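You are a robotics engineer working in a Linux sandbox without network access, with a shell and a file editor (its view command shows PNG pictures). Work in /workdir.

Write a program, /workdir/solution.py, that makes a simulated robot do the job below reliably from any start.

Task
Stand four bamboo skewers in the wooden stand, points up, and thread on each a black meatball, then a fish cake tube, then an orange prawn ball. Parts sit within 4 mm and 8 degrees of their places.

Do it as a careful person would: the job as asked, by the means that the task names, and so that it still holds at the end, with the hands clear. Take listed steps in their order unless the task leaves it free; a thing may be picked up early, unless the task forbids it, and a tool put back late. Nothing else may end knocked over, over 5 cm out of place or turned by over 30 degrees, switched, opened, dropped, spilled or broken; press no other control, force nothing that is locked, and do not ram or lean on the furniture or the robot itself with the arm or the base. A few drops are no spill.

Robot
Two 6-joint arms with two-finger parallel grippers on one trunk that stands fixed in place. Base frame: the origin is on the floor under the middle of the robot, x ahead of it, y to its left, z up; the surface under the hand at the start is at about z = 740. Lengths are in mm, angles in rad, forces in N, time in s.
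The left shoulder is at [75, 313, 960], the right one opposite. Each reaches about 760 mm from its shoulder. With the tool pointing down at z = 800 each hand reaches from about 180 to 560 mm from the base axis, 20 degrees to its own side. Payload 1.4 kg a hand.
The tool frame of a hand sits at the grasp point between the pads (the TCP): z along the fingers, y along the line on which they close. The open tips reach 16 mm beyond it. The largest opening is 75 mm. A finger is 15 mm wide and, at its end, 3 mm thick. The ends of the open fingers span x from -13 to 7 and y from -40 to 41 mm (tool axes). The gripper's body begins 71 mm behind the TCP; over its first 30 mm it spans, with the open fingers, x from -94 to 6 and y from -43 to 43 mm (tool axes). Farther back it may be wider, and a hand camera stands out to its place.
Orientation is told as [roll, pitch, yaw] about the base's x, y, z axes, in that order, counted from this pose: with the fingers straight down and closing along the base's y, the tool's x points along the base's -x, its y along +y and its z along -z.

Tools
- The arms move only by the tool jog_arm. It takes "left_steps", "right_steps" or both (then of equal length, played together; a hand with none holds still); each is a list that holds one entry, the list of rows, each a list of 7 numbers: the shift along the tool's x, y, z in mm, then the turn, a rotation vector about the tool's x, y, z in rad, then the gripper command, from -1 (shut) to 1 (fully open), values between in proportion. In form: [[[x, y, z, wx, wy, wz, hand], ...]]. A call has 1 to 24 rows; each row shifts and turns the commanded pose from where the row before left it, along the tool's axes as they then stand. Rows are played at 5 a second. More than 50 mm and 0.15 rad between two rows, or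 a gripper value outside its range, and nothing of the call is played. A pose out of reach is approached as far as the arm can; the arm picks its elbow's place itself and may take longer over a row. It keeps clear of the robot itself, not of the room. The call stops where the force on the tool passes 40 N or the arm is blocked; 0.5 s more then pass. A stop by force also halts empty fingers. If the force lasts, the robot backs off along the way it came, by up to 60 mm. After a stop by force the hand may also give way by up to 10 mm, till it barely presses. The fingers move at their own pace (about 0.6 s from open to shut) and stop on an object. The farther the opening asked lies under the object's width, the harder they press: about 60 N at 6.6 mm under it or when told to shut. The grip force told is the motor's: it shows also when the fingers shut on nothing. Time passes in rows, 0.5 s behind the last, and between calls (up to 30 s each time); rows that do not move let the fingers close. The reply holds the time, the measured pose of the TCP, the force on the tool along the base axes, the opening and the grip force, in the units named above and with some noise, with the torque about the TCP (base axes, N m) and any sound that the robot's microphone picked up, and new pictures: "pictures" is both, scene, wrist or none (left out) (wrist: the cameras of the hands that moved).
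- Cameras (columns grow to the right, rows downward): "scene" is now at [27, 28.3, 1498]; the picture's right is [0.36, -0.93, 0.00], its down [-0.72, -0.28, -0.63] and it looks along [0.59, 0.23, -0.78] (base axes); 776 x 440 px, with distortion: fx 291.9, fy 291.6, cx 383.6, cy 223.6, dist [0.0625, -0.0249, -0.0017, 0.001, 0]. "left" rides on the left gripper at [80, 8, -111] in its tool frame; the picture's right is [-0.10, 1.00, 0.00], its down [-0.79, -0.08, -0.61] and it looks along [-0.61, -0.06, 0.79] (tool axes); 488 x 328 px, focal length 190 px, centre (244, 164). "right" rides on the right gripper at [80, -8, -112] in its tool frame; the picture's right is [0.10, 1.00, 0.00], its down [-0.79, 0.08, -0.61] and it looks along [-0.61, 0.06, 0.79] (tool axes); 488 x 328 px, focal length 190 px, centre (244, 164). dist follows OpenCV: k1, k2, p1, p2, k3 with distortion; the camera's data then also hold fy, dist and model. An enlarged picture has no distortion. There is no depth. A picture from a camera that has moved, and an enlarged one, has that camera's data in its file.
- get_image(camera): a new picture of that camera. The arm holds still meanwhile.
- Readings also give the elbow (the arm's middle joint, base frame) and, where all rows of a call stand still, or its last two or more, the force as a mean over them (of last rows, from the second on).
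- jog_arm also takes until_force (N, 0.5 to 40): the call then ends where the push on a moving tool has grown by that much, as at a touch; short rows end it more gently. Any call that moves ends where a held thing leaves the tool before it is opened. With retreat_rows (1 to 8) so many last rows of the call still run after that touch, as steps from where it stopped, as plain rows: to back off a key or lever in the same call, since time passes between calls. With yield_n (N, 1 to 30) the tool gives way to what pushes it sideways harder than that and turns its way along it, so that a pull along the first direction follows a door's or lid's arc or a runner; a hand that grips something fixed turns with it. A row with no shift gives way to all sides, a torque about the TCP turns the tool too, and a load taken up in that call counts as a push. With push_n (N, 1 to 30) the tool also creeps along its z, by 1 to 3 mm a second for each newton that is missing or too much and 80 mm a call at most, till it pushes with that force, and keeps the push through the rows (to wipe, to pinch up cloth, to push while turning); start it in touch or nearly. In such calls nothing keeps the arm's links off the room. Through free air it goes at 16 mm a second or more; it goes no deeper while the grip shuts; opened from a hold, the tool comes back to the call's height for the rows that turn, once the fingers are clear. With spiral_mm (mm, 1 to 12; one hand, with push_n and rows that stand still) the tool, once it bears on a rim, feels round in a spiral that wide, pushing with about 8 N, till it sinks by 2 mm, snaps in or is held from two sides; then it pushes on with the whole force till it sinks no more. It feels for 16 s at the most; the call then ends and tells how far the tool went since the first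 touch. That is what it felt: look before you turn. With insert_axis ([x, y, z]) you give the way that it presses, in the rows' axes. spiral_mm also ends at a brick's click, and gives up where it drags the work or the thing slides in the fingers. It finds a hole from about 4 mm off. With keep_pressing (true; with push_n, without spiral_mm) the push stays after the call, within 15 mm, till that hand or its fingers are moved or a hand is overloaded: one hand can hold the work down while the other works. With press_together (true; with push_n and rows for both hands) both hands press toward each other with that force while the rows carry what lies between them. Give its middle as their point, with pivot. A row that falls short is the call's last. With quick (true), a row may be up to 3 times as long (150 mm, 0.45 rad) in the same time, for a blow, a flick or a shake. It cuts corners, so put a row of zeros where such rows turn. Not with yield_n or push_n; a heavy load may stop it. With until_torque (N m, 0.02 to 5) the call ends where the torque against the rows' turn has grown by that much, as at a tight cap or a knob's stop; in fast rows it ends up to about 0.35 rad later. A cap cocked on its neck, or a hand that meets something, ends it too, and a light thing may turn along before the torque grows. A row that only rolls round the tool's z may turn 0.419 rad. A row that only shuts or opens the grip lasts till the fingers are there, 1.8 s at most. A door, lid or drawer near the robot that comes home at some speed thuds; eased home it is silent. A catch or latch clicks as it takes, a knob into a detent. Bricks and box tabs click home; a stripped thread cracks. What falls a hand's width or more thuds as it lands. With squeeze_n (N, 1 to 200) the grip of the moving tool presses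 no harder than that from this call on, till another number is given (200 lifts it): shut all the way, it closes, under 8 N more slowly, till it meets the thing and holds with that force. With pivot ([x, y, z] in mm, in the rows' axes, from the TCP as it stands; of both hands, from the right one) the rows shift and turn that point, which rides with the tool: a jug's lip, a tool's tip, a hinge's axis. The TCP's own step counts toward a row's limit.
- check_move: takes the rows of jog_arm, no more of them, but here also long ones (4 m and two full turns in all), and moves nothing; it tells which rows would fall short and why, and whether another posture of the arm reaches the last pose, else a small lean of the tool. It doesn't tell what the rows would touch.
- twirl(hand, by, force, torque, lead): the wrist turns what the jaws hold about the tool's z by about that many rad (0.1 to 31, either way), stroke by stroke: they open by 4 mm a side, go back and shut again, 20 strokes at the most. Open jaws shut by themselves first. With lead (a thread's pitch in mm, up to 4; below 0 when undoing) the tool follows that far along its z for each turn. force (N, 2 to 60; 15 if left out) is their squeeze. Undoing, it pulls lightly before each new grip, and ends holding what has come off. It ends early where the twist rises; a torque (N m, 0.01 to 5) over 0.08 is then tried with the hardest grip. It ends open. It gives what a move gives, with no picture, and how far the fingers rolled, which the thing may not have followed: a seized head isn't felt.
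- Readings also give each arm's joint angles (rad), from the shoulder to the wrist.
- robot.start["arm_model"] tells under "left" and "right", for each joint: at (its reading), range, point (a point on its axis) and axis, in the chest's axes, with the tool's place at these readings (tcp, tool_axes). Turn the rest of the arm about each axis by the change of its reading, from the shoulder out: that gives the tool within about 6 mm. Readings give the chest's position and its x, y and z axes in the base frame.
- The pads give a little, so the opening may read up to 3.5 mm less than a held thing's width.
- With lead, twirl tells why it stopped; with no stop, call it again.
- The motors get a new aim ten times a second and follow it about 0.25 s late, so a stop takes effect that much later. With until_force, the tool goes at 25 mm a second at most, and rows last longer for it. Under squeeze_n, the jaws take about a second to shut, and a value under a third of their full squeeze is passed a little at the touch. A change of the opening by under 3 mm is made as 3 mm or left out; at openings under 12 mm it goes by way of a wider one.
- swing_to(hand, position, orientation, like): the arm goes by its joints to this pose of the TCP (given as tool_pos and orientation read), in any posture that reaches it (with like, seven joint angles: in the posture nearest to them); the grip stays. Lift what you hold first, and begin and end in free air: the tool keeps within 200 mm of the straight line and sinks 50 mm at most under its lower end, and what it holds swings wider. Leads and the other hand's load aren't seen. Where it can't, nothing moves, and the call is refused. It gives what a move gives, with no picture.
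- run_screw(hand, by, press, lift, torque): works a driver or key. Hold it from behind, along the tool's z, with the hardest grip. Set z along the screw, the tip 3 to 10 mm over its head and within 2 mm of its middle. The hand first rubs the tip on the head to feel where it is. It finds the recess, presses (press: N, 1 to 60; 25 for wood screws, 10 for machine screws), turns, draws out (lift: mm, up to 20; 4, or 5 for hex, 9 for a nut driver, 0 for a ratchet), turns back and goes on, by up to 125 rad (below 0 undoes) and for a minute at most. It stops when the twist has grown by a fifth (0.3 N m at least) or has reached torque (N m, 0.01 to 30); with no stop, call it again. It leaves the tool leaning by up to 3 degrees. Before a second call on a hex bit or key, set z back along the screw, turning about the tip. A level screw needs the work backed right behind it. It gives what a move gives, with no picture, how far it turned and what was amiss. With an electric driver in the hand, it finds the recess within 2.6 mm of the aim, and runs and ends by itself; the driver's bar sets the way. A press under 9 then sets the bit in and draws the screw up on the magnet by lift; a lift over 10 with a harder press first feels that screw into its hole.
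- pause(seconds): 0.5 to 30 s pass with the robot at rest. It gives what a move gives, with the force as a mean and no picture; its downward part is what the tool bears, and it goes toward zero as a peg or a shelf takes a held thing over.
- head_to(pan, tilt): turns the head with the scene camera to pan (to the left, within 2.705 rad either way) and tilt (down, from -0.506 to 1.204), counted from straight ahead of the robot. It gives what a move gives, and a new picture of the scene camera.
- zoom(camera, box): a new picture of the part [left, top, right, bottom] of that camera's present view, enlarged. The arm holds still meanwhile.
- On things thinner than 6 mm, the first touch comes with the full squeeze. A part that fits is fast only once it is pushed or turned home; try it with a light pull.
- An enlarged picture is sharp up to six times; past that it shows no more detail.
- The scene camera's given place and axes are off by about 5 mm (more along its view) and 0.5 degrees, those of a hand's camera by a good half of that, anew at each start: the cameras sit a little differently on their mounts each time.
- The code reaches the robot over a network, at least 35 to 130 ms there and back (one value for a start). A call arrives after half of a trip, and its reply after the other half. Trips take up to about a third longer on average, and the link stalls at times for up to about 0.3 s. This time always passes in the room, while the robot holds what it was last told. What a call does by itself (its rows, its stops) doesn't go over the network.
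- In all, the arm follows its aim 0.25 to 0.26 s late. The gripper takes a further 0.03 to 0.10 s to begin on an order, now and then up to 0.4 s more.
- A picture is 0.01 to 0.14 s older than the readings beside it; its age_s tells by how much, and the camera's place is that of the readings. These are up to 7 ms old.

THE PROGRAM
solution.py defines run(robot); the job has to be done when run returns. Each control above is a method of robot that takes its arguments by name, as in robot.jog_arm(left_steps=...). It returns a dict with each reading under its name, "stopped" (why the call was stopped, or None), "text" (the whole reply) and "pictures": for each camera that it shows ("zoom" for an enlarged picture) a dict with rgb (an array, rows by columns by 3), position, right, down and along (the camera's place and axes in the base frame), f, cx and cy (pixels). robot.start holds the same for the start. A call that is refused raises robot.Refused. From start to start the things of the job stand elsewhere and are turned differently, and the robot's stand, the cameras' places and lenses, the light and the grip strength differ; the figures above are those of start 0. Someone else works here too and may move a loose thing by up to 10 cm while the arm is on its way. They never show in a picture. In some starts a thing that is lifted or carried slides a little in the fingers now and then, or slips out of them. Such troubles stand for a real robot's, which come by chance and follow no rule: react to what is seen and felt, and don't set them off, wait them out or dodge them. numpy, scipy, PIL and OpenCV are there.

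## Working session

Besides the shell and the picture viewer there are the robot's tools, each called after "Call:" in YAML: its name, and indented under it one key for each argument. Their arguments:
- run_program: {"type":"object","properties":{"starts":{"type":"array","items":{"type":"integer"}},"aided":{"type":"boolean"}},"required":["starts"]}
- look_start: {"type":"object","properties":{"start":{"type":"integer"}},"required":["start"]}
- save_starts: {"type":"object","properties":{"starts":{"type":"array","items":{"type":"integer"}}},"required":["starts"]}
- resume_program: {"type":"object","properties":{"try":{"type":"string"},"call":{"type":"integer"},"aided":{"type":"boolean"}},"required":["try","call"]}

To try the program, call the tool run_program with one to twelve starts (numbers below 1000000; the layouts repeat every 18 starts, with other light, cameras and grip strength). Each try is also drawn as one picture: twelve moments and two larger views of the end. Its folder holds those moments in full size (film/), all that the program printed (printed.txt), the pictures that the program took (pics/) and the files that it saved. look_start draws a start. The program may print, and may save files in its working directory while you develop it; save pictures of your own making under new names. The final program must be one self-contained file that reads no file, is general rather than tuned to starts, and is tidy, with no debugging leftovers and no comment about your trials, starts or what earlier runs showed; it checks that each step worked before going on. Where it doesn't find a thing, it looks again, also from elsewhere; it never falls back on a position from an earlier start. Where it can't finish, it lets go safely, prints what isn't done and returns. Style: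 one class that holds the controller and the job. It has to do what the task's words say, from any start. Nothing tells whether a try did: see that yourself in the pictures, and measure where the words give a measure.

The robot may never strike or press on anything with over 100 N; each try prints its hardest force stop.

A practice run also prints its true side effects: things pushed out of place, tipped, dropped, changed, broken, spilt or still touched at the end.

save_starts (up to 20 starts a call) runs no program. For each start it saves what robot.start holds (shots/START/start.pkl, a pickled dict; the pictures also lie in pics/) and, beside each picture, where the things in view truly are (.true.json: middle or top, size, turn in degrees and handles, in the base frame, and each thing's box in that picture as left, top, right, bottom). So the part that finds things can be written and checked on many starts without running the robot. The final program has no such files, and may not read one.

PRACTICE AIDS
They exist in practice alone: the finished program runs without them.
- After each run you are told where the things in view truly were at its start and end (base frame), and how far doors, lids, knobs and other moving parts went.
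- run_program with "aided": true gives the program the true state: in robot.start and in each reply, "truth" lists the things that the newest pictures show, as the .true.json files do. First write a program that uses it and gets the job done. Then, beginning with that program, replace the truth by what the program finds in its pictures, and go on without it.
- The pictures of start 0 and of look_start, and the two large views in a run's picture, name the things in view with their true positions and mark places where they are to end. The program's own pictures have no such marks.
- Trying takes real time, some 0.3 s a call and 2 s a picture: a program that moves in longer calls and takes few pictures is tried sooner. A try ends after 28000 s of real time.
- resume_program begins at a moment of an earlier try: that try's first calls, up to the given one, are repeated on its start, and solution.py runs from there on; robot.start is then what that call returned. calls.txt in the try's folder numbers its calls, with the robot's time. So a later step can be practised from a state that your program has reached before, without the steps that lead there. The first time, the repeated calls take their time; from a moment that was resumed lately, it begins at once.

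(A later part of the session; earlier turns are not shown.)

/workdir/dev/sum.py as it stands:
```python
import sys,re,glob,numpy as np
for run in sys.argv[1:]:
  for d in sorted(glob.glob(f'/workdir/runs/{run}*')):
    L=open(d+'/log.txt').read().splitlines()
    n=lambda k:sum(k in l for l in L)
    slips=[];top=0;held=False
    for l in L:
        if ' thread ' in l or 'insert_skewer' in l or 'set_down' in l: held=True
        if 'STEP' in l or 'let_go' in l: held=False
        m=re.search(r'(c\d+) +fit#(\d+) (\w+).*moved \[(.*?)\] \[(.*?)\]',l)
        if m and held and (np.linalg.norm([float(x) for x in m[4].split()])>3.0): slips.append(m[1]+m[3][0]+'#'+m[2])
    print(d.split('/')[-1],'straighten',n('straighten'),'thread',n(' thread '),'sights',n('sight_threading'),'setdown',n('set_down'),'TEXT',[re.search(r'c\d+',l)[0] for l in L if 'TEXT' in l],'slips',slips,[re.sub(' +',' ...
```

Call:
run_program:
  starts: [33,35,45,36,40,42]
  aided: true

```text
start 33: the program ran to its end; ended at 1032 s after 852 calls; force stops 0; side effects: none; picture: runs/029_start33/film.png
truly, at the start (base frame, mm): bamboo skewer middle [662.0, -220.0, 834.0], turned -90.0 degrees; pierced meatball middle [505.0, 170.0, 762.0], turned -100.0 degrees; fish cake tube middle [601.0, 47.0, 763.0], turned -24.0 degrees; pierced prawn ball middle [338.0, -60.0, 752.0], turned -43.0 degrees; bamboo skewer middle [662.0, -260.0, 834.0], turned -90.0 degrees; pierced meatball middle [340.0, 292.0, 753.0], turned -147.0 degrees; fish cake tube middle [566.0, 304.0, 763.0], turned -21.0 degrees; pierced prawn ball middle [425.0, -222.0, 762.0], turned -91.0 degrees; bamboo skewer middle [662.0, -300.0, 834.0], turned -90.0 degrees; pierced meatball middle [373.0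, -1.0, 752.0], turned -32.0 degrees; fish cake tube middle [626.0, 91.0, 763.0], turned -107.0 degrees; pierced prawn ball middle [480.0, -204.0, 762.0], turned 162.0 degrees; bamboo skewer middle [662.0, -340.0, 834.0], turned -90.0 degrees; pierced meatball middle [520.0, 124.0, 762.0], turned 140.0 degrees; fish cake tube middle [618.0, 182.0, 763.0], turned -174.0 degrees; pierced prawn ball middle [533.0, -322.0, 762.0], turned 58.0 degrees
truly, at the end (base frame, mm): bamboo skewer middle [477.0, -115.0, 836.0], turned -94.0 degrees; pierced meatball middle [477.0, -15.0, 824.0], turned -87.0 degrees; fish cake tube middle [477.0, -65.0, 849.0], turned -6.0 degrees; pierced prawn ball middle [477.0, -115.0, 875.0], turned -60.0 degrees; bamboo skewer middle [477.0, -65.0, 836.0], turned -92.0 degrees; pierced meatball middle [477.0, -115.0, 824.0], turned -161.0 degrees; fish cake tube middle [476.0, 36.0, 849.0], turned -67.0 degrees; pierced prawn ball middle [477.0, -65.0, 875.0], turned -86.0 degrees; bamboo skewer middle [477.0, -15.0, 836.0], turned -90.0 degrees; pierced meatball middle [477.0, -65.0, 824.0], turned -40.0 degrees; fish cake tube middle [476.0, -115.0, 849.0], turned -93.0 degrees; pierced prawn ball middle [478.0, -15.0, 875.0], turned 159.0 degrees; bamboo skewer middle [477.0, 35.0, 836.0], turned -91.0 degrees; pierced meatball middle [477.0, 34.0, 824.0], turned 128.0 degrees; fish cake tube middle [476.0, -14.0, 849.0], turned -163.0 degrees; pierced prawn ball middle [477.0, 35.0, 875.0], turned 76.0 degrees
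Looking again, as the meatball is no longer where it was seen.
All four skewers stand in the stand, each with a meatball, a tube and a prawn ball.
WORST 1.5 mm 1 deg clock 1032 calls 851 pics 411 cpu 68

start 35: the program ran to its end; ended at 887 s after 748 calls; force stops 0; side effects: none; picture: runs/029_start35/film.png
truly, at the start (base frame, mm): pierced meatball middle [355.0, 296.0, 752.0], turned 162.0 degrees; fish cake tube middle [641.0, -7.0, 763.0], turned 0.0 degrees; pierced prawn ball middle [366.0, -96.0, 753.0], turned -73.0 degrees; bamboo skewer middle [662.0, -160.0, 834.0], turned -90.0 degrees; pierced meatball middle [350.0, 112.0, 752.0], turned -123.0 degrees; fish cake tube middle [550.0, 286.0, 763.0], turned -4.0 degrees; pierced prawn ball middle [349.0, -225.0, 752.0], turned -97.0 degrees; bamboo skewer middle [662.0, -200.0, 834.0], turned -90.0 degrees; pierced meatball middle [490.0, 334.0, 762.0], turned 104.0 degrees; fish cake tube middle [582.0, 174.0, 763.0], turned -170.0 degrees; pierced prawn ball middle [343.0, -112.0, 752.0], turned 176.0 degrees; bamboo skewer middle [662.0, -240.0, 834.0], turned -90.0 degrees; pierced meatball middle [402.0, 244.0, 762.0], turned -4.0 degrees; fish cake tube middle [689.0, 372.0, 763.0], turned 170.0 degrees; pierced prawn ball middle [328.0, -51.0, 753.0], turned 89.0 degrees; skewer stand middle [477.0, 60.0, 769.0], turned -90.0 degrees
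truly, at the end (base frame, mm): bamboo skewer middle [477.0, -15.0, 836.0], turned -92.0 degrees; pierced meatball middle [477.0, -14.0, 824.0], turned -160.0 degrees; fish cake tube middle [478.0, -15.0, 849.0], turned 62.0 degrees; pierced prawn ball middle [477.0, 85.0, 875.0], turned -52.0 degrees; bamboo skewer middle [477.0, 35.0, 836.0], turned -91.0 degrees; pierced meatball middle [477.0, 35.0, 824.0], turned -86.0 degrees; fish cake tube middle [478.0, 135.0, 849.0], turned -24.0 degrees; pierced prawn ball middle [477.0, -14.0, 875.0], turned -89.0 degrees; bamboo skewer middle [477.0, 85.0, 836.0], turned -91.0 degrees; pierced meatball middle [477.0, 134.0, 824.0], turned 55.0 degrees; fish cake tube middle [477.0, 85.0, 849.0], turned -158.0 degrees; pierced prawn ball middle [477.0, 35.0, 875.0], turned 158.0 degrees; bamboo skewer middle [478.0, 134.0, 836.0], turned -89.0 degrees; pierced meatball middle [477.0, 85.0, 824.0], turned 2.0 degrees; fish cake tube middle [476.0, 36.0, 849.0], turned 168.0 degrees; pierced prawn ball middle [478.0, 135.0, 875.0], turned -158.0 degrees
All four skewers stand in the stand, each with a meatball, a tube and a prawn ball.
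WORST 1.5 mm 0 deg clock 887 calls 747 pics 361 cpu 60

start 45: the program ran to its end; ended at 820 s after 740 calls; force stops 0; side effects: none; picture: runs/029_start45/film.png
truly, at the start (base frame, mm): bamboo skewer middle [662.0, -220.0, 834.0], turned -90.0 degrees; pierced meatball middle [446.0, 169.0, 762.0], turned -175.0 degrees; fish cake tube middle [695.0, 84.0, 763.0], turned 162.0 degrees; pierced prawn ball middle [338.0, -110.0, 752.0], turned -49.0 degrees; bamboo skewer middle [662.0, -260.0, 834.0], turned -90.0 degrees; pierced meatball middle [398.0, 220.0, 762.0], turned 179.0 degrees; fish cake tube middle [552.0, 221.0, 763.0], turned -53.0 degrees; pierced prawn ball middle [490.0, -219.0, 762.0], turned -117.0 degrees; bamboo skewer middle [662.0, -300.0, 834.0], turned -90.0 degrees; pierced meatball middle [497.0, 278.0, 762.0], turned -171.0 degrees; fish cake tube middle [693.0, -48.0, 763.0], turned -83.0 degrees; pierced prawn ball middle [348.0, -158.0, 752.0], turned 19.0 degrees; bamboo skewer middle [662.0, -340.0, 834.0], turned -90.0 degrees; pierced meatball middle [344.0, 265.0, 752.0], turned 89.0 degrees; fish cake tube middle [647.0, 272.0, 763.0], turned 78.0 degrees; pierced prawn ball middle [343.0, -286.0, 753.0], turned -163.0 degrees
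truly, at the end (base frame, mm): bamboo skewer middle [477.0, -115.0, 836.0], turned -95.0 degrees; pierced meatball middle [477.0, -65.0, 824.0], turned -161.0 degrees; fish cake tube middle [479.0, -66.0, 849.0], turned 175.0 degrees; pierced prawn ball middle [476.0, -65.0, 875.0], turned -66.0 degrees; bamboo skewer middle [477.0, -65.0, 836.0], turned -92.0 degrees; pierced meatball middle [477.0, 36.0, 824.0], turned 159.0 degrees; fish cake tube middle [476.0, 35.0, 849.0], turned -74.0 degrees; pierced prawn ball middle [477.0, 35.0, 875.0], turned -114.0 degrees; bamboo skewer middle [476.0, -15.0, 836.0], turned -90.0 degrees; pierced meatball middle [477.0, -15.0, 824.0], turned -170.0 degrees; fish cake tube middle [478.0, -115.0, 849.0], turned -84.0 degrees; pierced prawn ball middle [477.0, -16.0, 875.0], turned 15.0 degrees; bamboo skewer middle [477.0, 35.0, 836.0], turned -90.0 degrees; pierced meatball middle [477.0, -114.0, 824.0], turned 39.0 degrees; fish cake tube middle [476.0, -14.0, 849.0], turned 79.0 degrees; pierced prawn ball middle [477.0, -115.0, 875.0], turned 157.0 degrees
All four skewers stand in the stand, each with a meatball, a tube and a prawn ball.
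WORST 2.3 mm 0 deg clock 820 calls 739 pics 360 cpu 53

start 36: the program ran to its end; ended at 872 s after 749 calls; force stops 0; side effects: none; picture: runs/029_start36/film.png
truly, at the start (base frame, mm): bamboo skewer middle [662.0, -70.0, 834.0], turned -90.0 degrees; pierced meatball middle [543.0, 436.0, 762.0], turned -56.0 degrees; fish cake tube middle [655.0, 237.0, 763.0], turned -42.0 degrees; pierced prawn ball middle [369.0, -72.0, 752.0], turned -72.0 degrees; bamboo skewer middle [662.0, -110.0, 834.0], turned -90.0 degrees; pierced meatball middle [445.0, 402.0, 762.0], turned -11.0 degrees; fish cake tube middle [554.0, 374.0, 763.0], turned -69.0 degrees; pierced prawn ball middle [363.0, -125.0, 752.0], turned 166.0 degrees; bamboo skewer middle [662.0, -150.0, 834.0], turned -90.0 degrees; pierced meatball middle [308.0, 303.0, 752.0], turned -160.0 degrees; fish cake tube middle [628.0, 182.0, 763.0], turned 49.0 degrees; pierced prawn ball middle [375.0, 99.0, 752.0], turned -7.0 degrees; bamboo skewer middle [662.0, -190.0, 834.0], turned -90.0 degrees; pierced meatball middle [513.0, 306.0, 762.0], turned -142.0 degrees; fish cake tube middle [612.0, 448.0, 763.0], turned 129.0 degrees; pierced prawn ball middle [379.0, -19.0, 752.0], turned -126.0 degrees
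truly, at the end (base frame, mm): bamboo skewer middle [477.0, 35.0, 836.0], turned -92.0 degrees; pierced meatball middle [477.0, 185.0, 824.0], turned -88.0 degrees; fish cake tube middle [477.0, 35.0, 849.0], turned -44.0 degrees; pierced prawn ball middle [477.0, 86.0, 875.0], turned -17.0 degrees; bamboo skewer middle [477.0, 85.0, 836.0], turned -89.0 degrees; pierced meatball middle [477.0, 85.0, 824.0], turned -27.0 degrees; fish cake tube middle [479.0, 184.0, 849.0], turned -87.0 degrees; pierced prawn ball middle [477.0, 135.0, 875.0], turned -141.0 degrees; bamboo skewer middle [477.0, 135.0, 836.0], turned -90.0 degrees; pierced meatball middle [477.0, 34.0, 824.0], turned -109.0 degrees; fish cake tube middle [477.0, 83.0, 849.0], turned -11.0 degrees; pierced prawn ball middle [477.0, 35.0, 875.0], turned -31.0 degrees; bamboo skewer middle [477.0, 185.0, 836.0], turned -90.0 degrees; pierced meatball middle [478.0, 134.0, 824.0], turned -140.0 degrees; fish cake tube middle [478.0, 135.0, 849.0], turned 115.0 degrees; pierced prawn ball middle [477.0, 185.0, 875.0], turned -145.0 degrees
All four skewers stand in the stand, each with a meatball, a tube and a prawn ball.
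WORST 2.3 mm 2 deg clock 872 calls 748 pics 354 cpu 48

start 40: the program ran to its end; ended at 862 s after 765 calls; force stops 0; side effects: none; picture: runs/029_start40/film.png
truly, at the start (base frame, mm): bamboo skewer middle [662.0, -220.0, 834.0], turned -90.0 degrees; pierced meatball middle [406.0, 128.0, 762.0], turned -129.0 degrees; fish cake tube middle [575.0, -101.0, 763.0], turned 49.0 degrees; pierced prawn ball middle [353.0, -186.0, 752.0], turned -43.0 degrees; bamboo skewer middle [662.0, -260.0, 834.0], turned -90.0 degrees; pierced meatball middle [379.0, 210.0, 753.0], turned -159.0 degrees; fish cake tube middle [556.0, 262.0, 763.0], turned 45.0 degrees; pierced prawn ball middle [491.0, -239.0, 762.0], turned 83.0 degrees; bamboo skewer middle [662.0, -300.0, 834.0], turned -90.0 degrees; pierced meatball middle [459.0, 268.0, 762.0], turned 18.0 degrees; fish cake tube middle [582.0, 50.0, 763.0], turned -88.0 degrees; pierced prawn ball middle [367.0, -272.0, 752.0], turned 95.0 degrees; bamboo skewer middle [662.0, -340.0, 834.0], turned -90.0 degrees; pierced meatball middle [531.0, 184.0, 762.0], turned -121.0 degrees; fish cake tube middle [593.0, 304.0, 763.0], turned 148.0 degrees; pierced prawn ball middle [438.0, -205.0, 762.0], turned 10.0 degrees
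truly, at the end (base frame, mm): bamboo skewer middle [477.0, -115.0, 836.0], turned -94.0 degrees; pierced meatball middle [478.0, -66.0, 824.0], turned -108.0 degrees; fish cake tube middle [475.0, -114.0, 849.0], turned 51.0 degrees; pierced prawn ball middle [478.0, -115.0, 875.0], turned -42.0 degrees; bamboo skewer middle [478.0, -65.0, 836.0], turned -92.0 degrees; pierced meatball middle [477.0, -116.0, 824.0], turned 119.0 degrees; fish cake tube middle [476.0, 34.0, 849.0], turned 16.0 degrees; pierced prawn ball middle [478.0, 35.0, 875.0], turned 89.0 degrees; bamboo skewer middle [477.0, -15.0, 836.0], turned -90.0 degrees; pierced meatball middle [477.0, 35.0, 824.0], turned -9.0 degrees; fish cake tube middle [479.0, -66.0, 849.0], turned -72.0 degrees; pierced prawn ball middle [477.0, -15.0, 875.0], turned 112.0 degrees; bamboo skewer middle [477.0, 35.0, 836.0], turned -90.0 degrees; pierced meatball middle [478.0, -14.0, 824.0], turned -109.0 degrees; fish cake tube middle [477.0, -15.0, 849.0], turned 142.0 degrees; pierced prawn ball middle [478.0, -65.0, 875.0], turned 14.0 degrees
Looking again, as the right hand didn't come to rest at the skewer.
All four skewers stand in the stand, each with a meatball, a tube and a prawn ball.
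WORST 2.3 mm 2 deg clock 861 calls 764 pics 357 cpu 59

start 42: the program ran to its end; ended at 733 s after 652 calls; force stops 0; side effects: none; picture: runs/029_start42/film.png
truly, at the start (base frame, mm): bamboo skewer middle [662.0, -120.0, 834.0], turned -90.0 degrees; pierced meatball middle [416.0, 274.0, 762.0], turned 7.0 degrees; fish cake tube middle [684.0, 121.0, 763.0], turned -120.0 degrees; pierced prawn ball middle [400.0, -142.0, 762.0], turned 157.0 degrees; bamboo skewer middle [662.0, -160.0, 834.0], turned -90.0 degrees; pierced meatball middle [532.0, 392.0, 762.0], turned -157.0 degrees; fish cake tube middle [549.0, 293.0, 763.0], turned -68.0 degrees; pierced prawn ball middle [348.0, 69.0, 752.0], turned 29.0 degrees; bamboo skewer middle [662.0, -200.0, 834.0], turned -90.0 degrees; pierced meatball middle [417.0, 329.0, 762.0], turned -162.0 degrees; fish cake tube middle [700.0, 39.0, 763.0], turned -96.0 degrees; pierced prawn ball middle [348.0, -187.0, 752.0], turned 17.0 degrees; bamboo skewer middle [662.0, -240.0, 834.0], turned -90.0 degrees; pierced meatball middle [338.0, 245.0, 752.0], turned -160.0 degrees; fish cake tube middle [689.0, 289.0, 763.0], turned -40.0 degrees; pierced prawn ball middle [463.0, -162.0, 762.0], turned 153.0 degrees
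truly, at the end (base frame, mm): bamboo skewer middle [477.0, -15.0, 836.0], turned -94.0 degrees; pierced meatball middle [477.0, 35.0, 824.0], turned 14.0 degrees; fish cake tube middle [477.0, 35.0, 849.0], turned -101.0 degrees; pierced prawn ball middle [477.0, 35.0, 875.0], turned 148.0 degrees; bamboo skewer middle [477.0, 35.0, 836.0], turned -90.0 degrees; pierced meatball middle [477.0, 135.0, 824.0], turned 171.0 degrees; fish cake tube middle [477.0, 135.0, 849.0], turned -90.0 degrees; pierced prawn ball middle [478.0, 135.0, 875.0], turned 47.0 degrees; bamboo skewer middle [477.0, 85.0, 836.0], turned -90.0 degrees; pierced meatball middle [477.0, 84.0, 824.0], turned -170.0 degrees; fish cake tube middle [477.0, -15.0, 849.0], turned -99.0 degrees; pierced prawn ball middle [477.0, -15.0, 875.0], turned 18.0 degrees; bamboo skewer middle [477.0, 135.0, 836.0], turned -89.0 degrees; pierced meatball middle [478.0, -15.0, 824.0], turned -116.0 degrees; fish cake tube middle [478.0, 85.0, 849.0], turned -40.0 degrees; pierced prawn ball middle [477.0, 84.0, 875.0], turned 153.0 degrees
All four skewers stand in the stand, each with a meatball, a tube and a prawn ball.
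WORST 1.1 mm 0 deg clock 733 calls 651 pics 313 cpu 37
```

```bash
cd /workdir && python3 dev/sum.py 029; grep -B14 -A3 RAISE runs/029_start33/log.txt | cut -c1-220; grep -B16 -A12 RAISE runs/029_start40/log.txt | cut -c1-220
```

```text
029_start33 straighten 0 thread 12 sights 25 setdown 3 TEXT ['c113'] slips ['c203s#64', 'c587f#214'] [' 451.5 c363 RAISE the meatball is no longer where it was seen']
029_start35 straighten 0 thread 12 sights 25 setdown 2 TEXT [] slips ['c156s#49', 'c186s#60', 'c227s#73'] []
029_start36 straighten 1 thread 12 sights 24 setdown 1 TEXT [] slips ['c160s#50', 'c190s#61'] []
029_start40 straighten 0 thread 12 sights 24 setdown 1 TEXT [] slips ['c116s#36', 'c190s#59', 'c227s#72'] [" 189.4 c155 RAISE the right hand didn't come to rest at the skewer"]
029_start42 straighten 0 thread 12 sights 25 setdown 0 TEXT [] slips ['c107s#34', 'c171s#56'] []
029_start45 straighten 1 thread 12 sights 24 setdown 1 TEXT [] slips [] []
 442.7 c356     opening left 39.0 () -> 38.9 0.1 
 442.7 c356    glide left P[466.7  36.6 919.7] z[ 0.48 -0.31 -0.82] 8
 445.5 c357     drive left 9 dq [  -3  -78 -151  230   -1   -1] err [-1.1  3.  -5.2  1.5 -0.8 -2.7] [ 1.06 -0.08  0.21] F [0.5, -0.7, -1.2] w 38.9 0.0 
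 446.4 c358    look#117 left True [0.4  0.82 0.05] [0.05 0.04 0.08]
 446.4 c360    fit#118 skewer share 0.98 moved [-0.62 -0.08 -0.11] [ 0.07  0.12 -0.27] est-true [-0.4 -0.2 -0.1] tilt 0.1/0.0
 446.4 c360    fit#119 meatball share 0.83 moved [ 0.55 -0.65  0.91] [0. 0. 0.] est-true [0.1 0.2 0.8] tilt 0.1/0.0
 446.4 c360   = True
 446.4 c360  STEP
 446.4 c360  fetch_food plan(left meatball[444.  117.3 762.2] 1.64) skewer[473.5 -16.8 762.1]
 446.4 c360   watch right
 446.4 c360   travel left P[425.4 126.1 813.8] z[ 0.58 -0.28 -0.77]
 450.7 c361    drive left 11 dq [-127 -126  728 -694    3    3] err [ 4.7 -8.4 11.7 -7.9  3.6  4.2] [-2.14 -0.64  0.76] F [0.4, -0.1, 2.1] w 38.9 0.0 
 451.5 c362   look#120 left True [0.4  0.47 0.11] [-0.01  0.01  0.06]
 451.5 c363   fit#121 meatball share 0.00 moved [0. 0. 0.] [0. 0. 0.] est-true [-58.5 -50.9   0.2] tilt 0.0/0.0
 451.5 c363   RAISE the meatball is no longer where it was seen
 451.5 c363  recover
 451.5 c363   glide left P[425.4 126.1 813.8] z[ 0.58 -0.28 -0.77] 8
 453.0 c364    drive left 1 dq [ -4  10 -12   9  -2  -4] err [3.3 2.1 4.1 1.1 2.1 3.3] [-2.46 -0.08 -2.12] F [-4.7, 1.3, 0.2] w 38.9 0.1 
 178.9 c144    drive right 16 dq [-816  321 -539  329 -401 -580] err [-2.   1.1 -6.2  1.2 -1.5 -5. ] [ 1.41 -1.22  1.54] F [-2.5, 0.7, 0.1] w 16.5 0.1 
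 179.7 c145   look#43 right True [ 0.01  0.52 -0.3 ] [-0.03 -0.03 -0.06]
 179.7 c146   fit#44 skewer share 0.95 moved [ 0.13  0.01 -0.41] [-0.48  0.24 -0.  ] est-true [ 0.2  0.6 -0.5] tilt 0.7/0.0
 179.7 c146   close_on right skewer[ 667.5 -301.6  759.5] [ 0.  0. 88.] array
 179.7 c146    glide right P[ 663.6 -304.1  855.6] z[ 0.53  0.37 -0.77]
 181.6 c147     drive right 4 dq [  59  137 -257  102   28   54] err [ -1.5  -5.2  11.2 -11.7  -5.2  -4.8] [ 0.23 -0.24  0.48] F [-10.1, 0.8, -0.8] w 16.5 0.1 
 182.3 c148    look#45 right True [-0.44 -0.16  0.44] [-0.04 -0.06 -0.05]
 182.3 c149    fit#46 skewer share 0.95 moved [ 0.13  0.13 -0.29] [-0.52  0.57 -0.  ] est-true [ 1.1  1.4 -0.8] tilt 1.4/0.0
 182.3 c149    settle right [-1.   0.   7.5] [ 669.23 -299.95  847.19] [2.00,1.00,2.00]
 183.7 c150     drive right 1 dq [  0  10   0 -11  -9   0] err [  1.2   2.6 -14.5   6.7  -0.7   6.8] [1.74 0.94 3.04] F [-8.1, -0.3, 0.1] w 16.5 0.0 
 184.8 c151     drive right 1 dq [ 0  0  0 13  7  0] err [ 1.3 -0.5  3.1 -0.8 -1.4  1.5] [-0.6   1.12 -0.68] F [-7.9, 1.3, -0.3] w 16.5 0.1 
 186.0 c152     drive right 1 dq [ 0  0  0 -4  7  0] err [-0.1  0.5 -1.7 -4.3  3.5  1.8] [ 1.29 -0.64  0.7 ] F [-7.9, 0.1, 0.1] w 16.5 0.0 
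 187.1 c153     drive right 1 dq [0 0 0 9 0 0] err [ 0.5 -0.9  3.9  3.7  0.5  0.9] [-1.67  0.36 -1.32] F [-0.6, -0.1, 0.2] w 16.5 0.1 
 188.3 c154     drive right 1 dq [  0   0   0 -10   0   0] err [-0.5  4.  -4.8 -2.2  0.  -0.5] [ 1.29 -0.44 -0.31] F [-15.3, 1.4, 0.2] w 16.5 0.1 
 189.4 c155     drive right 1 dq [0 0 0 6 0 0] err [-0.7  1.8 11.4 -1.6 -1.4 -0.9] [-2.68 -0.   -4.9 ] F [-11.7, 1.0, -0.7] w 16.5 0.2 
 189.4 c155     = False
 189.4 c155    RAISE the right hand didn't come to rest at the skewer
 189.4 c155  recover
 189.4 c155   glide right P[ 630.4 -327.8  853. ] z[ 0.53  0.37 -0.77] 8
 191.4 c156    drive right 5 dq [ -59 -151  250  -91  -31  -57] err [-3.4  3.1  2.9  2.7  0.2 -5. ] [-1.65 -1.92 -3.  ] F [8.3, -0.2, -0.8] w 16.5 0.1 
 191.4 c156  survey
 191.4 c156   travel right P[ 250. -470. 1000.] z[ 0.  0. -1.]
 195.6 c157    drive right 16 dq [-589 -786  447  888  465  387] err [ -7.8 -12.   -4.5   3.7   0.5 -12.1] [-2.03 -1.66  3.97] F [0.6, 0.0, -1.5] w 16.5 0.0 
 195.6 c157   travel left P[ 250.  470. 1000.] z[ 0.  0. -1.]
 200.0 c158    drive left 17 dq [-988  496 -598  737  518  299] err [-3.5  8.4 -2.6 -1.1 -1.8 -7.3] [ 0.21  1.55 -1.55] F [-2.9, -4.8, -3.9] w 75.0 0.2 
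 200.0 c158   find_fixtures
 200.0 c163   fit#47 skewer share 0.96 moved [-0.1   0.4  -0.21] [ 0.08 -0.5  -0.11] est-true [-0.7  0.3 -0.2] tilt 0.5/0.0
 200.0 c163   fit#48 fish cake tube share 0.31 moved [-2.31 -0.95 -0.92] [0. 0. 0.] est-true [-100.2  -15.5   85.6] tilt 0.0/0.0
 200.0 c164   fit#49 skewer share 0.98 moved [-0.12 -0.17 -0.07] [-0.02  0.14 -0.03] est-true [-0.3  0.1 -0.1] tilt 0.1/0.0
```

```bash
cd /workdir && grep -B22 -A22 "fit#214 " runs/029_start33/log.txt | cut -c1-200; grep -A25 straighten runs/029_start45/log.txt | cut -c1-200 | head -60
```

```text
 709.0 c573    glide left P[608.6 181.5 773.3] z[ 0.63 -0.14 -0.77]
 710.8 c574     drive left 4 dq [  0 140 -69 -65   2  -3] err [-0.3 -0.5 -7.4 -1.4  0.1  0.8] [ 2.86 -0.49  2.89] F [-6.4, 0.2, 1.0] w 39.2 0.1 
 711.7 c575    look#210 left True [0.24 0.25 0.15] [-0.07 -0.    0.08]
 711.7 c576    fit#211 fish cake tube share 0.85 moved [-0.03  0.41 -0.31] [0. 0. 0.] est-true [-1.4  1.2  0.4] tilt 0.0/0.0
 711.7 c576    settle left [-1.   0.   7.5] [614.08 180.69 764.89] [2.00,1.00,2.00]
 713.0 c577     drive left 1 dq [ 0 12  0  0  0  0] err [ 1.1  0.9 -6.9 -2.9  2.7  0.8] [ 2.72 -0.79  2.15] F [3.1, -0.2, -0.7] w 39.2 0.0 
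 714.3 c578     drive left 1 dq [ 0  0  0 17  0  0] err [ 0.7  1.7 -0.8  7.2  0.9  0.2] [-1.64  0.11 -1.48] F [-4.7, 1.1, 1.5] w 39.2 0.0 
 714.3 c578     = True
 715.3 c579    opening left 23.0 () -> 23.2 0.0 
 716.2 c580    opening left 21.1 () -> 20.5 1.3 
 716.2 c580   glide left P[595.8 184.2 814.3] z[ 0.63 -0.14 -0.77] 8
 718.4 c581    drive left 6 dq [  -2 -143   78   47   -5   -3] err [-0.3  5.1 -4.1  4.8  3.2 -0.6] [-0.3   0.82 -1.86] F [6.2, -2.3, -2.3] w 20.5 1.2 
 718.4 c582   fit#212 fish cake tube share 0.93 moved [-0.07  0.1  -0.08] [-0.34 -1.6  -0.  ] est-true [-1.5  0.8  1.3] tilt 2.3/1.0
 718.4 c582  STEP
 718.4 c582  thread left skewer[473.6 -16.6 762. ]
 718.4 c582   travel left P[466.2 -16.6 953.2] z[ 0.61 -0.02 -0.8 ]
 722.5 c583    drive left 15 dq [ 520 -159 -350  672  396  596] err [ 2.1  3.6 -2.7 -2.5 -0.9  2.4] [ 0.09 -1.84 -0.71] F [-7.8, 9.9, -2.8] w 20.5 1.7 
 722.5 c583   watch right
 722.5 c583   glide left P[466.2 -16.6 938.2] z[ 0.61 -0.02 -0.8 ] 7
 724.1 c584    drive left 3 dq [ -4  -6  66 -60   1  -2] err [ -0.1  -3.1  11.3 -11.5   0.7   0.5] [ 0.13  0.06 -1.25] F [5.4, -5.4, 0.6] w 20.5 1.3 
 724.1 c584   sight_threading left skewer[473.6 -16.6 762. ]
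 725.0 c585    look#213 left True [-0.38 -0.33  0.13] [0.03 0.06 0.04]
 725.0 c587    fit#214 fish cake tube share 0.84 moved [ 2.22 -0.16 -2.45] [-0.03 -1.27  0.  ] est-true [ 0.6 -0.1 -0.5] tilt 1.4/1.0
 725.0 c587    fit#215 skewer share 0.96 moved [ 0.4  -0.16 -0.63] [-0.1   0.5  -0.03] est-true [ 1.1 -0.  -0.6] tilt 0.5/0.0
 725.0 c587    = [ -1.28  -1.27 168.08]
 725.0 c587   enter left [ 5.5  -0.01 21.89] [475.2  -16.62 909.36] 11 1.00
 725.0 c587    settle left [ 5.5  -0.01 21.89] [475.43 -16.82 912.86] [1.00,1.00,1.50] [ -32.01   28.84 -502.64]
 726.6 c588     drive left 1 dq [ 0  8  0 -3  8  0] err [ 0.6 -3.1  0.2 -5.3 -2.4  1.3] [ 0.5  -1.44  1.81] F [-0.7, 1.1, 0.9] w 20.5 1.3 
 727.7 c589     drive left 1 dq [0 4 0 5 3 0] err [-0.7 -1.2  0.3 -2.   3.1 -1.1] [0.78 0.47 0.78] F [-3.4, 3.0, -0.4] w 20.5 0.7 
 727.7 c589     = True
 728.9 c590    drive left 2 dq [ 0 30  0  0  0  0] err [ 0.8 -0.5  1.8  3.8  1.4 -0.4] [-1.07  0.74 -0.58] F [-3.7, 2.9, -0.3] w 20.5 1.6 
 728.9 c590    = True
 728.9 c590   sight_threading left skewer[473.9 -16.9 761.4]
 729.8 c591    look#216 left True [-0.24 -0.12 -0.18] [ 0.04  0.07 -0.09]
 729.8 c593    fit#217 fish cake tube share 0.82 moved [ 0.06 -0.02 -0.05] [-0.01 -0.54 -0.02] est-true [ 0.7 -0.3 -0.3] tilt 1.9/3.0
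 729.8 c593    fit#218 skewer share 0.96 moved [ 0.12 -0.09 -0.  ] [-0.14  0.66 -0.03] est-true [ 1.   0.1 -0. ] tilt 0.7/0.0
 729.8 c593    = [ -1.16   1.47 148.66]
 729.8 c593   glide left P[466.9 -16.2 906. ] z[ 0.58 -0.01 -0.81] 4
 732.0 c594    drive left 4 dq [-12   1  46 -58 -36   3] err [  4.7   7.2 -12.7  13.2   0.3   5.8] [-1.55 -2.05 -0.45] F [-0.8, -0.8, 1.6] w 20.5 0.7 
 732.0 c594   seat left skewer[473.6 -16.8 762. ] [473.64 -16.8  762.  ]
 732.0 c594    glide left P[465.2 -16.5 895.1] z[ 0.58 -0.01 -0.81] 4
 733.7 c595     drive left 3 dq [  2  -6  52 -53   2  -2] err [-1.7  2.5 -4.7  7.   0.8  0. ] [ 0.21  1.14 -0.2 ] F [6.2, -4.8, 0.1] w 20.5 1.5 
 733.7 c595    glide left P[465.2 -16.5 883.6] z[ 0.58 -0.01 -0.81] 4
 735.3 c596     drive left 3 dq [  2   8  36 -47  -1   0] err [-1.9 -2.4  8.8 -9.9  1.7 -0.8] [ 0.74  1.04 -0.84] F [-1.0, 0.4, 1.6] w 20.5 1.7 
 735.3 c596    glide left P[465.2 -16.5 872.1] z[ 0.58 -0.01 -0.81] 4
 780.2 c706  straighten skewer[477.6 -61.8 761.8]
 780.2 c706   watch left
 782.5 c707   opening right 39.0 () -> 38.9 0.1 
 782.5 c707   travel right P[480.  -64.  946.6] z[ 0.32  0.28 -0.91]
 785.5 c708    drive right 10 dq [ 632  949 -946   20  585  734] err [-2.8 -1.   0.4 -3.1 -0.1 -4.7] [ 1.35 -0.99  0.58] F [-5.5, -3.6, -1.8] w 38.9 0.0 
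 785.5 c708   watch left
 786.5 c709   look#296 right True [ 0.47 -0.06  0.01] [-0.06  0.06 -0.01]
 786.5 c710   fit#297 prawn ball share 1.00 moved [-0.18 -0.49  0.23] [0. 0. 0.] est-true [-0.5 -1.2  0.4] tilt 2.5/3.0
 786.5 c710   close_on right prawn ball[482.9 -61.8 875.4] [0. 0. 0.] array
 786.5 c710    glide right P[479.8 -64.5 884.8] z[ 0.32  0.28 -0.91]
 788.7 c711     drive right 6 dq [   1   28  206 -232   -3    3] err [ 0.9 -2.5  0.4 -2.2  1.2  4.2] [0.24 0.65 1.2 ] F [1.3, 0.1, 1.7] w 38.9 0.1 
 789.5 c712    look#298 right True [-0.04 -0.21 -0.24] [-0.08 -0.02 -0.02]
 789.5 c713    fit#299 prawn ball share 0.92 moved [-0.44 -0.28  0.14] [0. 0. 0.] est-true [-1.  -1.5  0.5] tilt 2.5/3.0
 789.5 c713    settle right [-1.   0.   7.5] [482.46 -62.09 875.54] [2.00,1.00,2.00]
 790.6 c714     drive right 1 dq [0 8 0 0 0 0] err [-1.   0.8  7.  -3.9 -9.9 -1.1] [-1.61  0.38 -2.31] F [-1.3, -0.4, -0.4] w 38.9 0.2 
 791.7 c715     drive right 1 dq [ 0 -4  0 -3  6  0] err [-1.5  3.1 -1.1 -5.4 -2.7 -0.3] [ 1.34  0.41 -0.67] F [3.9, 1.8, 0.2] w 38.9 0.0 
 791.7 c715     = True
 792.5 c716    opening right 28.8 () -> 28.9 0.1 
 793.7 c717    opening right 26.8 () -> 26.3 0.0 
 794.7 c718    opening right 39.0 () -> 39.2 0.1 
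 795.6 c719    opening right 28.3 () -> 28.1 0.0 
 796.4 c720    opening right 26.0 () -> 25.5 1.2 
 796.4 c720   seat right skewer[477.6 -61.8 761.8] [476.28 -61.78 761.79]
 796.4 c720    glide right P[474.1 -63.5 882.6] z[ 0.36  0.28 -0.89] 4
 798.0 c721     drive right 3 dq [ 19 -53  86 -68  26   7] err [-4.2  5.  -2.7  5.1 -4.8 -2. ] [ 0.04 -1.48 -1.86] F [5.9, 3.0, -0.5] w 25.5 2.4 
 798.7 c722    look#300 right True [-0.26  0.03 -0.25] [-0.    0.03 -0.01]
```

Call:
run_program:
  starts: [37,38,39,41,43,44]
  aided: true

```text
start 37: the program ran to its end; ended at 808 s after 684 calls; force stops 0; side effects: none; picture: runs/030_start37/film.png
truly, at the start (base frame, mm): bamboo skewer middle [662.0, -120.0, 834.0], turned -90.0 degrees; pierced meatball middle [348.0, 182.0, 752.0], turned -48.0 degrees; fish cake tube middle [654.0, 257.0, 763.0], turned -133.0 degrees; pierced prawn ball middle [365.0, 30.0, 752.0], turned 15.0 degrees; bamboo skewer middle [662.0, -160.0, 834.0], turned -90.0 degrees; pierced meatball middle [471.0, 327.0, 762.0], turned -94.0 degrees; fish cake tube middle [550.0, 329.0, 763.0], turned 179.0 degrees; pierced prawn ball middle [460.0, -120.0, 762.0], turned 24.0 degrees; bamboo skewer middle [662.0, -200.0, 834.0], turned -90.0 degrees; pierced meatball middle [426.0, 220.0, 762.0], turned -73.0 degrees; fish cake tube middle [569.0, 2.0, 763.0], turned -171.0 degrees; pierced prawn ball middle [393.0, -113.0, 762.0], turned -76.0 degrees; bamboo skewer middle [662.0, -240.0, 834.0], turned -90.0 degrees; pierced meatball middle [449.0, 400.0, 762.0], turned 172.0 degrees; fish cake tube middle [592.0, 384.0, 763.0], turned -6.0 degrees; pierced prawn ball middle [354.0, -202.0, 752.0], turned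 120.0 degrees
truly, at the end (base frame, mm): bamboo skewer middle [477.0, -15.0, 836.0], turned -93.0 degrees; pierced meatball middle [477.0, 135.0, 824.0], turned -47.0 degrees; fish cake tube middle [476.0, 35.0, 849.0], turned -128.0 degrees; pierced prawn ball middle [477.0, 135.0, 875.0], turned 13.0 degrees; bamboo skewer middle [476.0, 35.0, 836.0], turned -90.0 degrees; pierced meatball middle [476.0, 35.0, 824.0], turned -93.0 degrees; fish cake tube middle [477.0, 134.0, 849.0], turned 157.0 degrees; pierced prawn ball middle [477.0, 85.0, 875.0], turned 18.0 degrees; bamboo skewer middle [477.0, 85.0, 836.0], turned -90.0 degrees; pierced meatball middle [478.0, 85.0, 824.0], turned -53.0 degrees; fish cake tube middle [477.0, -15.0, 849.0], turned -83.0 degrees; pierced prawn ball middle [476.0, -15.0, 875.0], turned -71.0 degrees; bamboo skewer middle [477.0, 135.0, 836.0], turned -88.0 degrees; pierced meatball middle [476.0, -15.0, 824.0], turned 168.0 degrees; fish cake tube middle [477.0, 84.0, 849.0], turned -16.0 degrees; pierced prawn ball middle [477.0, 35.0, 875.0], turned 117.0 degrees
All four skewers stand in the stand, each with a meatball, a tube and a prawn ball.
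WORST 1.1 mm 0 deg clock 808 calls 683 pics 321 cpu 53

start 38: the program ran to its end; ended at 723 s after 646 calls; force stops 0; side effects: none; picture: runs/030_start38/film.png
truly, at the start (base frame, mm): bamboo skewer middle [662.0, -120.0, 834.0], turned -90.0 degrees; pierced meatball middle [445.0, 352.0, 762.0], turned 175.0 degrees; fish cake tube middle [691.0, 28.0, 763.0], turned 139.0 degrees; pierced prawn ball middle [357.0, 30.0, 752.0], turned 140.0 degrees; bamboo skewer middle [662.0, -160.0, 834.0], turned -90.0 degrees; pierced meatball middle [513.0, 363.0, 762.0], turned -65.0 degrees; pierced prawn ball middle [352.0, -32.0, 752.0], turned 121.0 degrees; bamboo skewer middle [662.0, -200.0, 834.0], turned -90.0 degrees; pierced meatball middle [353.0, 280.0, 752.0], turned -171.0 degrees; fish cake tube middle [688.0, 138.0, 763.0], turned -49.0 degrees; pierced prawn ball middle [472.0, -169.0, 762.0], turned -26.0 degrees; bamboo skewer middle [662.0, -240.0, 834.0], turned -90.0 degrees; pierced meatball middle [373.0, 154.0, 752.0], turned -106.0 degrees; fish cake tube middle [676.0, 314.0, 763.0], turned -105.0 degrees; pierced prawn ball middle [395.0, -219.0, 762.0], turned 7.0 degrees; skewer stand middle [477.0, 60.0, 769.0], turned -90.0 degrees
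truly, at the end (base frame, mm): bamboo skewer middle [477.0, -15.0, 836.0], turned -93.0 degrees; pierced meatball middle [478.0, 85.0, 824.0], turned 164.0 degrees; fish cake tube middle [478.0, -15.0, 849.0], turned 161.0 degrees; pierced prawn ball middle [477.0, 134.0, 875.0], turned 159.0 degrees; bamboo skewer middle [477.0, 35.0, 836.0], turned -91.0 degrees; pierced meatball middle [477.0, 135.0, 824.0], turned -95.0 degrees; fish cake tube middle [477.0, 135.0, 849.0], turned -108.0 degrees; pierced prawn ball middle [476.0, -15.0, 875.0], turned 111.0 degrees; bamboo skewer middle [477.0, 85.0, 836.0], turned -96.0 degrees; pierced meatball middle [477.0, 35.0, 824.0], turned -139.0 degrees; fish cake tube middle [477.0, 34.0, 849.0], turned -21.0 degrees; pierced prawn ball middle [478.0, 85.0, 875.0], turned -24.0 degrees; bamboo skewer middle [477.0, 135.0, 836.0], turned -89.0 degrees; pierced meatball middle [478.0, -15.0, 824.0], turned -96.0 degrees; fish cake tube middle [478.0, 85.0, 849.0], turned -111.0 degrees; pierced prawn ball middle [477.0, 35.0, 875.0], turned 9.0 degrees
All four skewers stand in the stand, each with a meatball, a tube and a prawn ball.
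WORST 1.1 mm 0 deg clock 723 calls 645 pics 315 cpu 49

start 39: the program ran to its end; ended at 826 s after 714 calls; force stops 0; side effects: none; picture: runs/030_start39/film.png
truly, at the start (base frame, mm): bamboo skewer middle [662.0, -120.0, 834.0], turned -90.0 degrees; pierced meatball middle [507.0, 398.0, 762.0], turned 172.0 degrees; fish cake tube middle [609.0, 230.0, 763.0], turned -39.0 degrees; pierced prawn ball middle [344.0, -187.0, 752.0], turned -18.0 degrees; bamboo skewer middle [662.0, -160.0, 834.0], turned -90.0 degrees; pierced meatball middle [395.0, 98.0, 762.0], turned 9.0 degrees; pierced prawn ball middle [400.0, -203.0, 762.0], turned 151.0 degrees; bamboo skewer middle [662.0, -200.0, 834.0], turned -90.0 degrees; pierced meatball middle [397.0, 314.0, 762.0], turned -24.0 degrees; fish cake tube middle [609.0, -71.0, 763.0], turned 74.0 degrees; pierced prawn ball middle [352.0, -80.0, 752.0], turned -17.0 degrees; bamboo skewer middle [662.0, -240.0, 834.0], turned -90.0 degrees; pierced prawn ball middle [515.0, -122.0, 762.0], turned -36.0 degrees; skewer stand middle [477.0, 60.0, 769.0], turned -90.0 degrees; white work board middle [552.0, 60.0, 763.0], turned -90.0 degrees
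truly, at the end (base frame, mm): bamboo skewer middle [477.0, -15.0, 836.0], turned -91.0 degrees; pierced meatball middle [477.0, -14.0, 824.0], turned 170.0 degrees; fish cake tube middle [476.0, 85.0, 849.0], turned -38.0 degrees; pierced prawn ball middle [477.0, -14.0, 875.0], turned -18.0 degrees; bamboo skewer middle [477.0, 35.0, 836.0], turned -92.0 degrees; pierced meatball middle [477.0, 135.0, 824.0], turned 18.0 degrees; fish cake tube middle [477.0, 134.0, 849.0], turned 138.0 degrees; pierced prawn ball middle [478.0, 35.0, 875.0], turned 150.0 degrees; bamboo skewer middle [476.0, 85.0, 836.0], turned -90.0 degrees; pierced meatball middle [478.0, 35.0, 824.0], turned -24.0 degrees; fish cake tube middle [477.0, -14.0, 849.0], turned 85.0 degrees; pierced prawn ball middle [477.0, 135.0, 875.0], turned 26.0 degrees; bamboo skewer middle [477.0, 136.0, 836.0], turned -89.0 degrees; pierced meatball middle [477.0, 85.0, 824.0], turned 124.0 degrees; fish cake tube middle [477.0, 34.0, 849.0], turned -116.0 degrees; pierced prawn ball middle [477.0, 85.0, 875.0], turned -39.0 degrees
Looking again, as the left hand couldn't be located in its pictures.
All four skewers stand in the stand, each with a meatball, a tube and a prawn ball.
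WORST 1.1 mm 0 deg clock 826 calls 713 pics 346 cpu 57

start 41: the program ran to its end; ended at 872 s after 732 calls; force stops 0; side effects: none; picture: runs/030_start41/film.png
truly, at the start (base frame, mm): bamboo skewer middle [662.0, -120.0, 834.0], turned -90.0 degrees; pierced meatball middle [471.0, 274.0, 762.0], turned 169.0 degrees; fish cake tube middle [597.0, -9.0, 763.0], turned -36.0 degrees; pierced prawn ball middle [353.0, -24.0, 752.0], turned 134.0 degrees; bamboo skewer middle [662.0, -160.0, 834.0], turned -90.0 degrees; pierced meatball middle [461.0, 326.0, 762.0], turned 176.0 degrees; fish cake tube middle [559.0, 283.0, 763.0], turned 20.0 degrees; pierced prawn ball middle [342.0, -186.0, 752.0], turned 30.0 degrees; bamboo skewer middle [662.0, -200.0, 834.0], turned -90.0 degrees; pierced meatball middle [336.0, 184.0, 753.0], turned -112.0 degrees; fish cake tube middle [653.0, 45.0, 763.0], turned 50.0 degrees; pierced prawn ball middle [348.0, 33.0, 752.0], turned -32.0 degrees; bamboo skewer middle [662.0, -240.0, 834.0], turned -90.0 degrees; pierced meatball middle [411.0, 343.0, 762.0], turned 113.0 degrees; fish cake tube middle [639.0, 382.0, 763.0], turned -161.0 degrees; pierced prawn ball middle [363.0, -89.0, 752.0], turned 151.0 degrees
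truly, at the end (base frame, mm): bamboo skewer middle [477.0, -15.0, 836.0], turned -94.0 degrees; pierced meatball middle [477.0, 35.0, 824.0], turned 178.0 degrees; fish cake tube middle [478.0, 36.0, 849.0], turned 21.0 degrees; pierced prawn ball middle [476.0, 85.0, 875.0], turned 179.0 degrees; bamboo skewer middle [477.0, 35.0, 836.0], turned -91.0 degrees; pierced meatball middle [476.0, 135.0, 824.0], turned 151.0 degrees; fish cake tube middle [478.0, 136.0, 849.0], turned -10.0 degrees; pierced prawn ball middle [478.0, -15.0, 875.0], turned 31.0 degrees; bamboo skewer middle [477.0, 85.0, 836.0], turned -90.0 degrees; pierced meatball middle [477.0, -15.0, 824.0], turned -117.0 degrees; fish cake tube middle [475.0, -15.0, 849.0], turned 82.0 degrees; pierced prawn ball middle [476.0, 134.0, 875.0], turned -11.0 degrees; bamboo skewer middle [477.0, 135.0, 836.0], turned -89.0 degrees; pierced meatball middle [476.0, 86.0, 824.0], turned 32.0 degrees; fish cake tube middle [478.0, 85.0, 849.0], turned -176.0 degrees; pierced prawn ball middle [477.0, 34.0, 875.0], turned 129.0 degrees
All four skewers stand in the stand, each with a meatball, a tube and a prawn ball.
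WORST 2.1 mm 1 deg clock 871 calls 731 pics 338 cpu 64

start 43: the program ran to its end; ended at 818 s after 735 calls; force stops 0; side effects: none; picture: runs/030_start43/film.png
truly, at the start (base frame, mm): bamboo skewer middle [662.0, -120.0, 834.0], turned -90.0 degrees; pierced meatball middle [414.0, 362.0, 762.0], turned 173.0 degrees; fish cake tube middle [664.0, 5.0, 763.0], turned -86.0 degrees; pierced prawn ball middle [479.0, -223.0, 762.0], turned -82.0 degrees; bamboo skewer middle [662.0, -160.0, 834.0], turned -90.0 degrees; pierced meatball middle [343.0, 122.0, 752.0], turned -86.0 degrees; fish cake tube middle [545.0, 291.0, 763.0], turned -5.0 degrees; pierced prawn ball middle [346.0, -19.0, 752.0], turned 18.0 degrees; bamboo skewer middle [662.0, -200.0, 834.0], turned -90.0 degrees; pierced meatball middle [379.0, 281.0, 752.0], turned 159.0 degrees; fish cake tube middle [617.0, 265.0, 763.0], turned -7.0 degrees; pierced prawn ball middle [376.0, -91.0, 752.0], turned 89.0 degrees; bamboo skewer middle [662.0, -240.0, 834.0], turned -90.0 degrees; pierced meatball middle [501.0, 397.0, 762.0], turned 98.0 degrees; fish cake tube middle [642.0, 363.0, 763.0], turned -52.0 degrees; pierced prawn ball middle [367.0, -185.0, 752.0], turned -105.0 degrees
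truly, at the end (base frame, mm): bamboo skewer middle [476.0, -15.0, 836.0], turned -91.0 degrees; pierced meatball middle [476.0, 136.0, 824.0], turned 140.0 degrees; fish cake tube middle [475.0, -15.0, 849.0], turned -47.0 degrees; pierced prawn ball middle [477.0, 85.0, 875.0], turned -74.0 degrees; bamboo skewer middle [477.0, 35.0, 836.0], turned -92.0 degrees; pierced meatball middle [477.0, -15.0, 824.0], turned -43.0 degrees; fish cake tube middle [476.0, 135.0, 849.0], turned -25.0 degrees; pierced prawn ball middle [476.0, 135.0, 875.0], turned 55.0 degrees; bamboo skewer middle [477.0, 85.0, 836.0], turned -91.0 degrees; pierced meatball middle [477.0, 35.0, 824.0], turned 118.0 degrees; fish cake tube middle [475.0, 84.0, 849.0], turned -5.0 degrees; pierced prawn ball middle [477.0, -15.0, 875.0], turned 126.0 degrees; bamboo skewer middle [476.0, 135.0, 836.0], turned -90.0 degrees; pierced meatball middle [477.0, 85.0, 824.0], turned 83.0 degrees; fish cake tube middle [477.0, 35.0, 849.0], turned -56.0 degrees; pierced prawn ball middle [477.0, 35.0, 875.0], turned -98.0 degrees
Looking again, as the meatball is no longer where it was seen.
All four skewers stand in the stand, each with a meatball, a tube and a prawn ball.
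WORST 2.3 mm 2 deg clock 818 calls 734 pics 356 cpu 66

start 44: the program ran to its end; ended at 878 s after 753 calls; force stops 0; side effects: none; picture: runs/030_start44/film.png
truly, at the start (base frame, mm): bamboo skewer middle [662.0, -120.0, 834.0], turned -90.0 degrees; pierced meatball middle [347.0, 117.0, 752.0], turned -167.0 degrees; fish cake tube middle [624.0, 14.0, 763.0], turned 52.0 degrees; pierced prawn ball middle [430.0, -91.0, 762.0], turned -138.0 degrees; bamboo skewer middle [662.0, -160.0, 834.0], turned -90.0 degrees; pierced meatball middle [434.0, 220.0, 762.0], turned -23.0 degrees; fish cake tube middle [556.0, 335.0, 763.0], turned -136.0 degrees; pierced prawn ball middle [488.0, -124.0, 762.0], turned 109.0 degrees; bamboo skewer middle [662.0, -200.0, 834.0], turned -90.0 degrees; pierced meatball middle [495.0, 311.0, 762.0], turned -164.0 degrees; fish cake tube middle [699.0, 206.0, 763.0], turned 104.0 degrees; pierced prawn ball middle [349.0, -160.0, 752.0], turned 164.0 degrees; bamboo skewer middle [662.0, -240.0, 834.0], turned -90.0 degrees; pierced meatball middle [393.0, 315.0, 762.0], turned -114.0 degrees; pierced prawn ball middle [534.0, -186.0, 762.0], turned -40.0 degrees; skewer stand middle [477.0, 60.0, 769.0], turned -90.0 degrees
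truly, at the end (base frame, mm): bamboo skewer middle [477.0, -15.0, 836.0], turned -92.0 degrees; pierced meatball middle [477.0, -15.0, 824.0], turned 148.0 degrees; fish cake tube middle [477.0, 35.0, 849.0], turned 104.0 degrees; pierced prawn ball middle [477.0, 135.0, 875.0], turned -77.0 degrees; bamboo skewer middle [477.0, 35.0, 836.0], turned -91.0 degrees; pierced meatball middle [478.0, 135.0, 824.0], turned -44.0 degrees; fish cake tube middle [477.0, 134.0, 849.0], turned -163.0 degrees; pierced prawn ball middle [476.0, 36.0, 875.0], turned 102.0 degrees; bamboo skewer middle [478.0, 86.0, 836.0], turned -90.0 degrees; pierced meatball middle [476.0, 36.0, 824.0], turned -161.0 degrees; fish cake tube middle [477.0, -15.0, 849.0], turned 107.0 degrees; pierced prawn ball middle [477.0, -15.0, 875.0], turned 174.0 degrees; bamboo skewer middle [477.0, 135.0, 836.0], turned -88.0 degrees; pierced meatball middle [477.0, 85.0, 824.0], turned -119.0 degrees; fish cake tube middle [478.0, 85.0, 849.0], turned 82.0 degrees; pierced prawn ball middle [477.0, 85.0, 875.0], turned -34.0 degrees
Looking again, as the meatball is no longer where it was seen.
All four skewers stand in the stand, each with a meatball, a tube and a prawn ball.
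WORST 1.4 mm 0 deg clock 878 calls 752 pics 356 cpu 73
```

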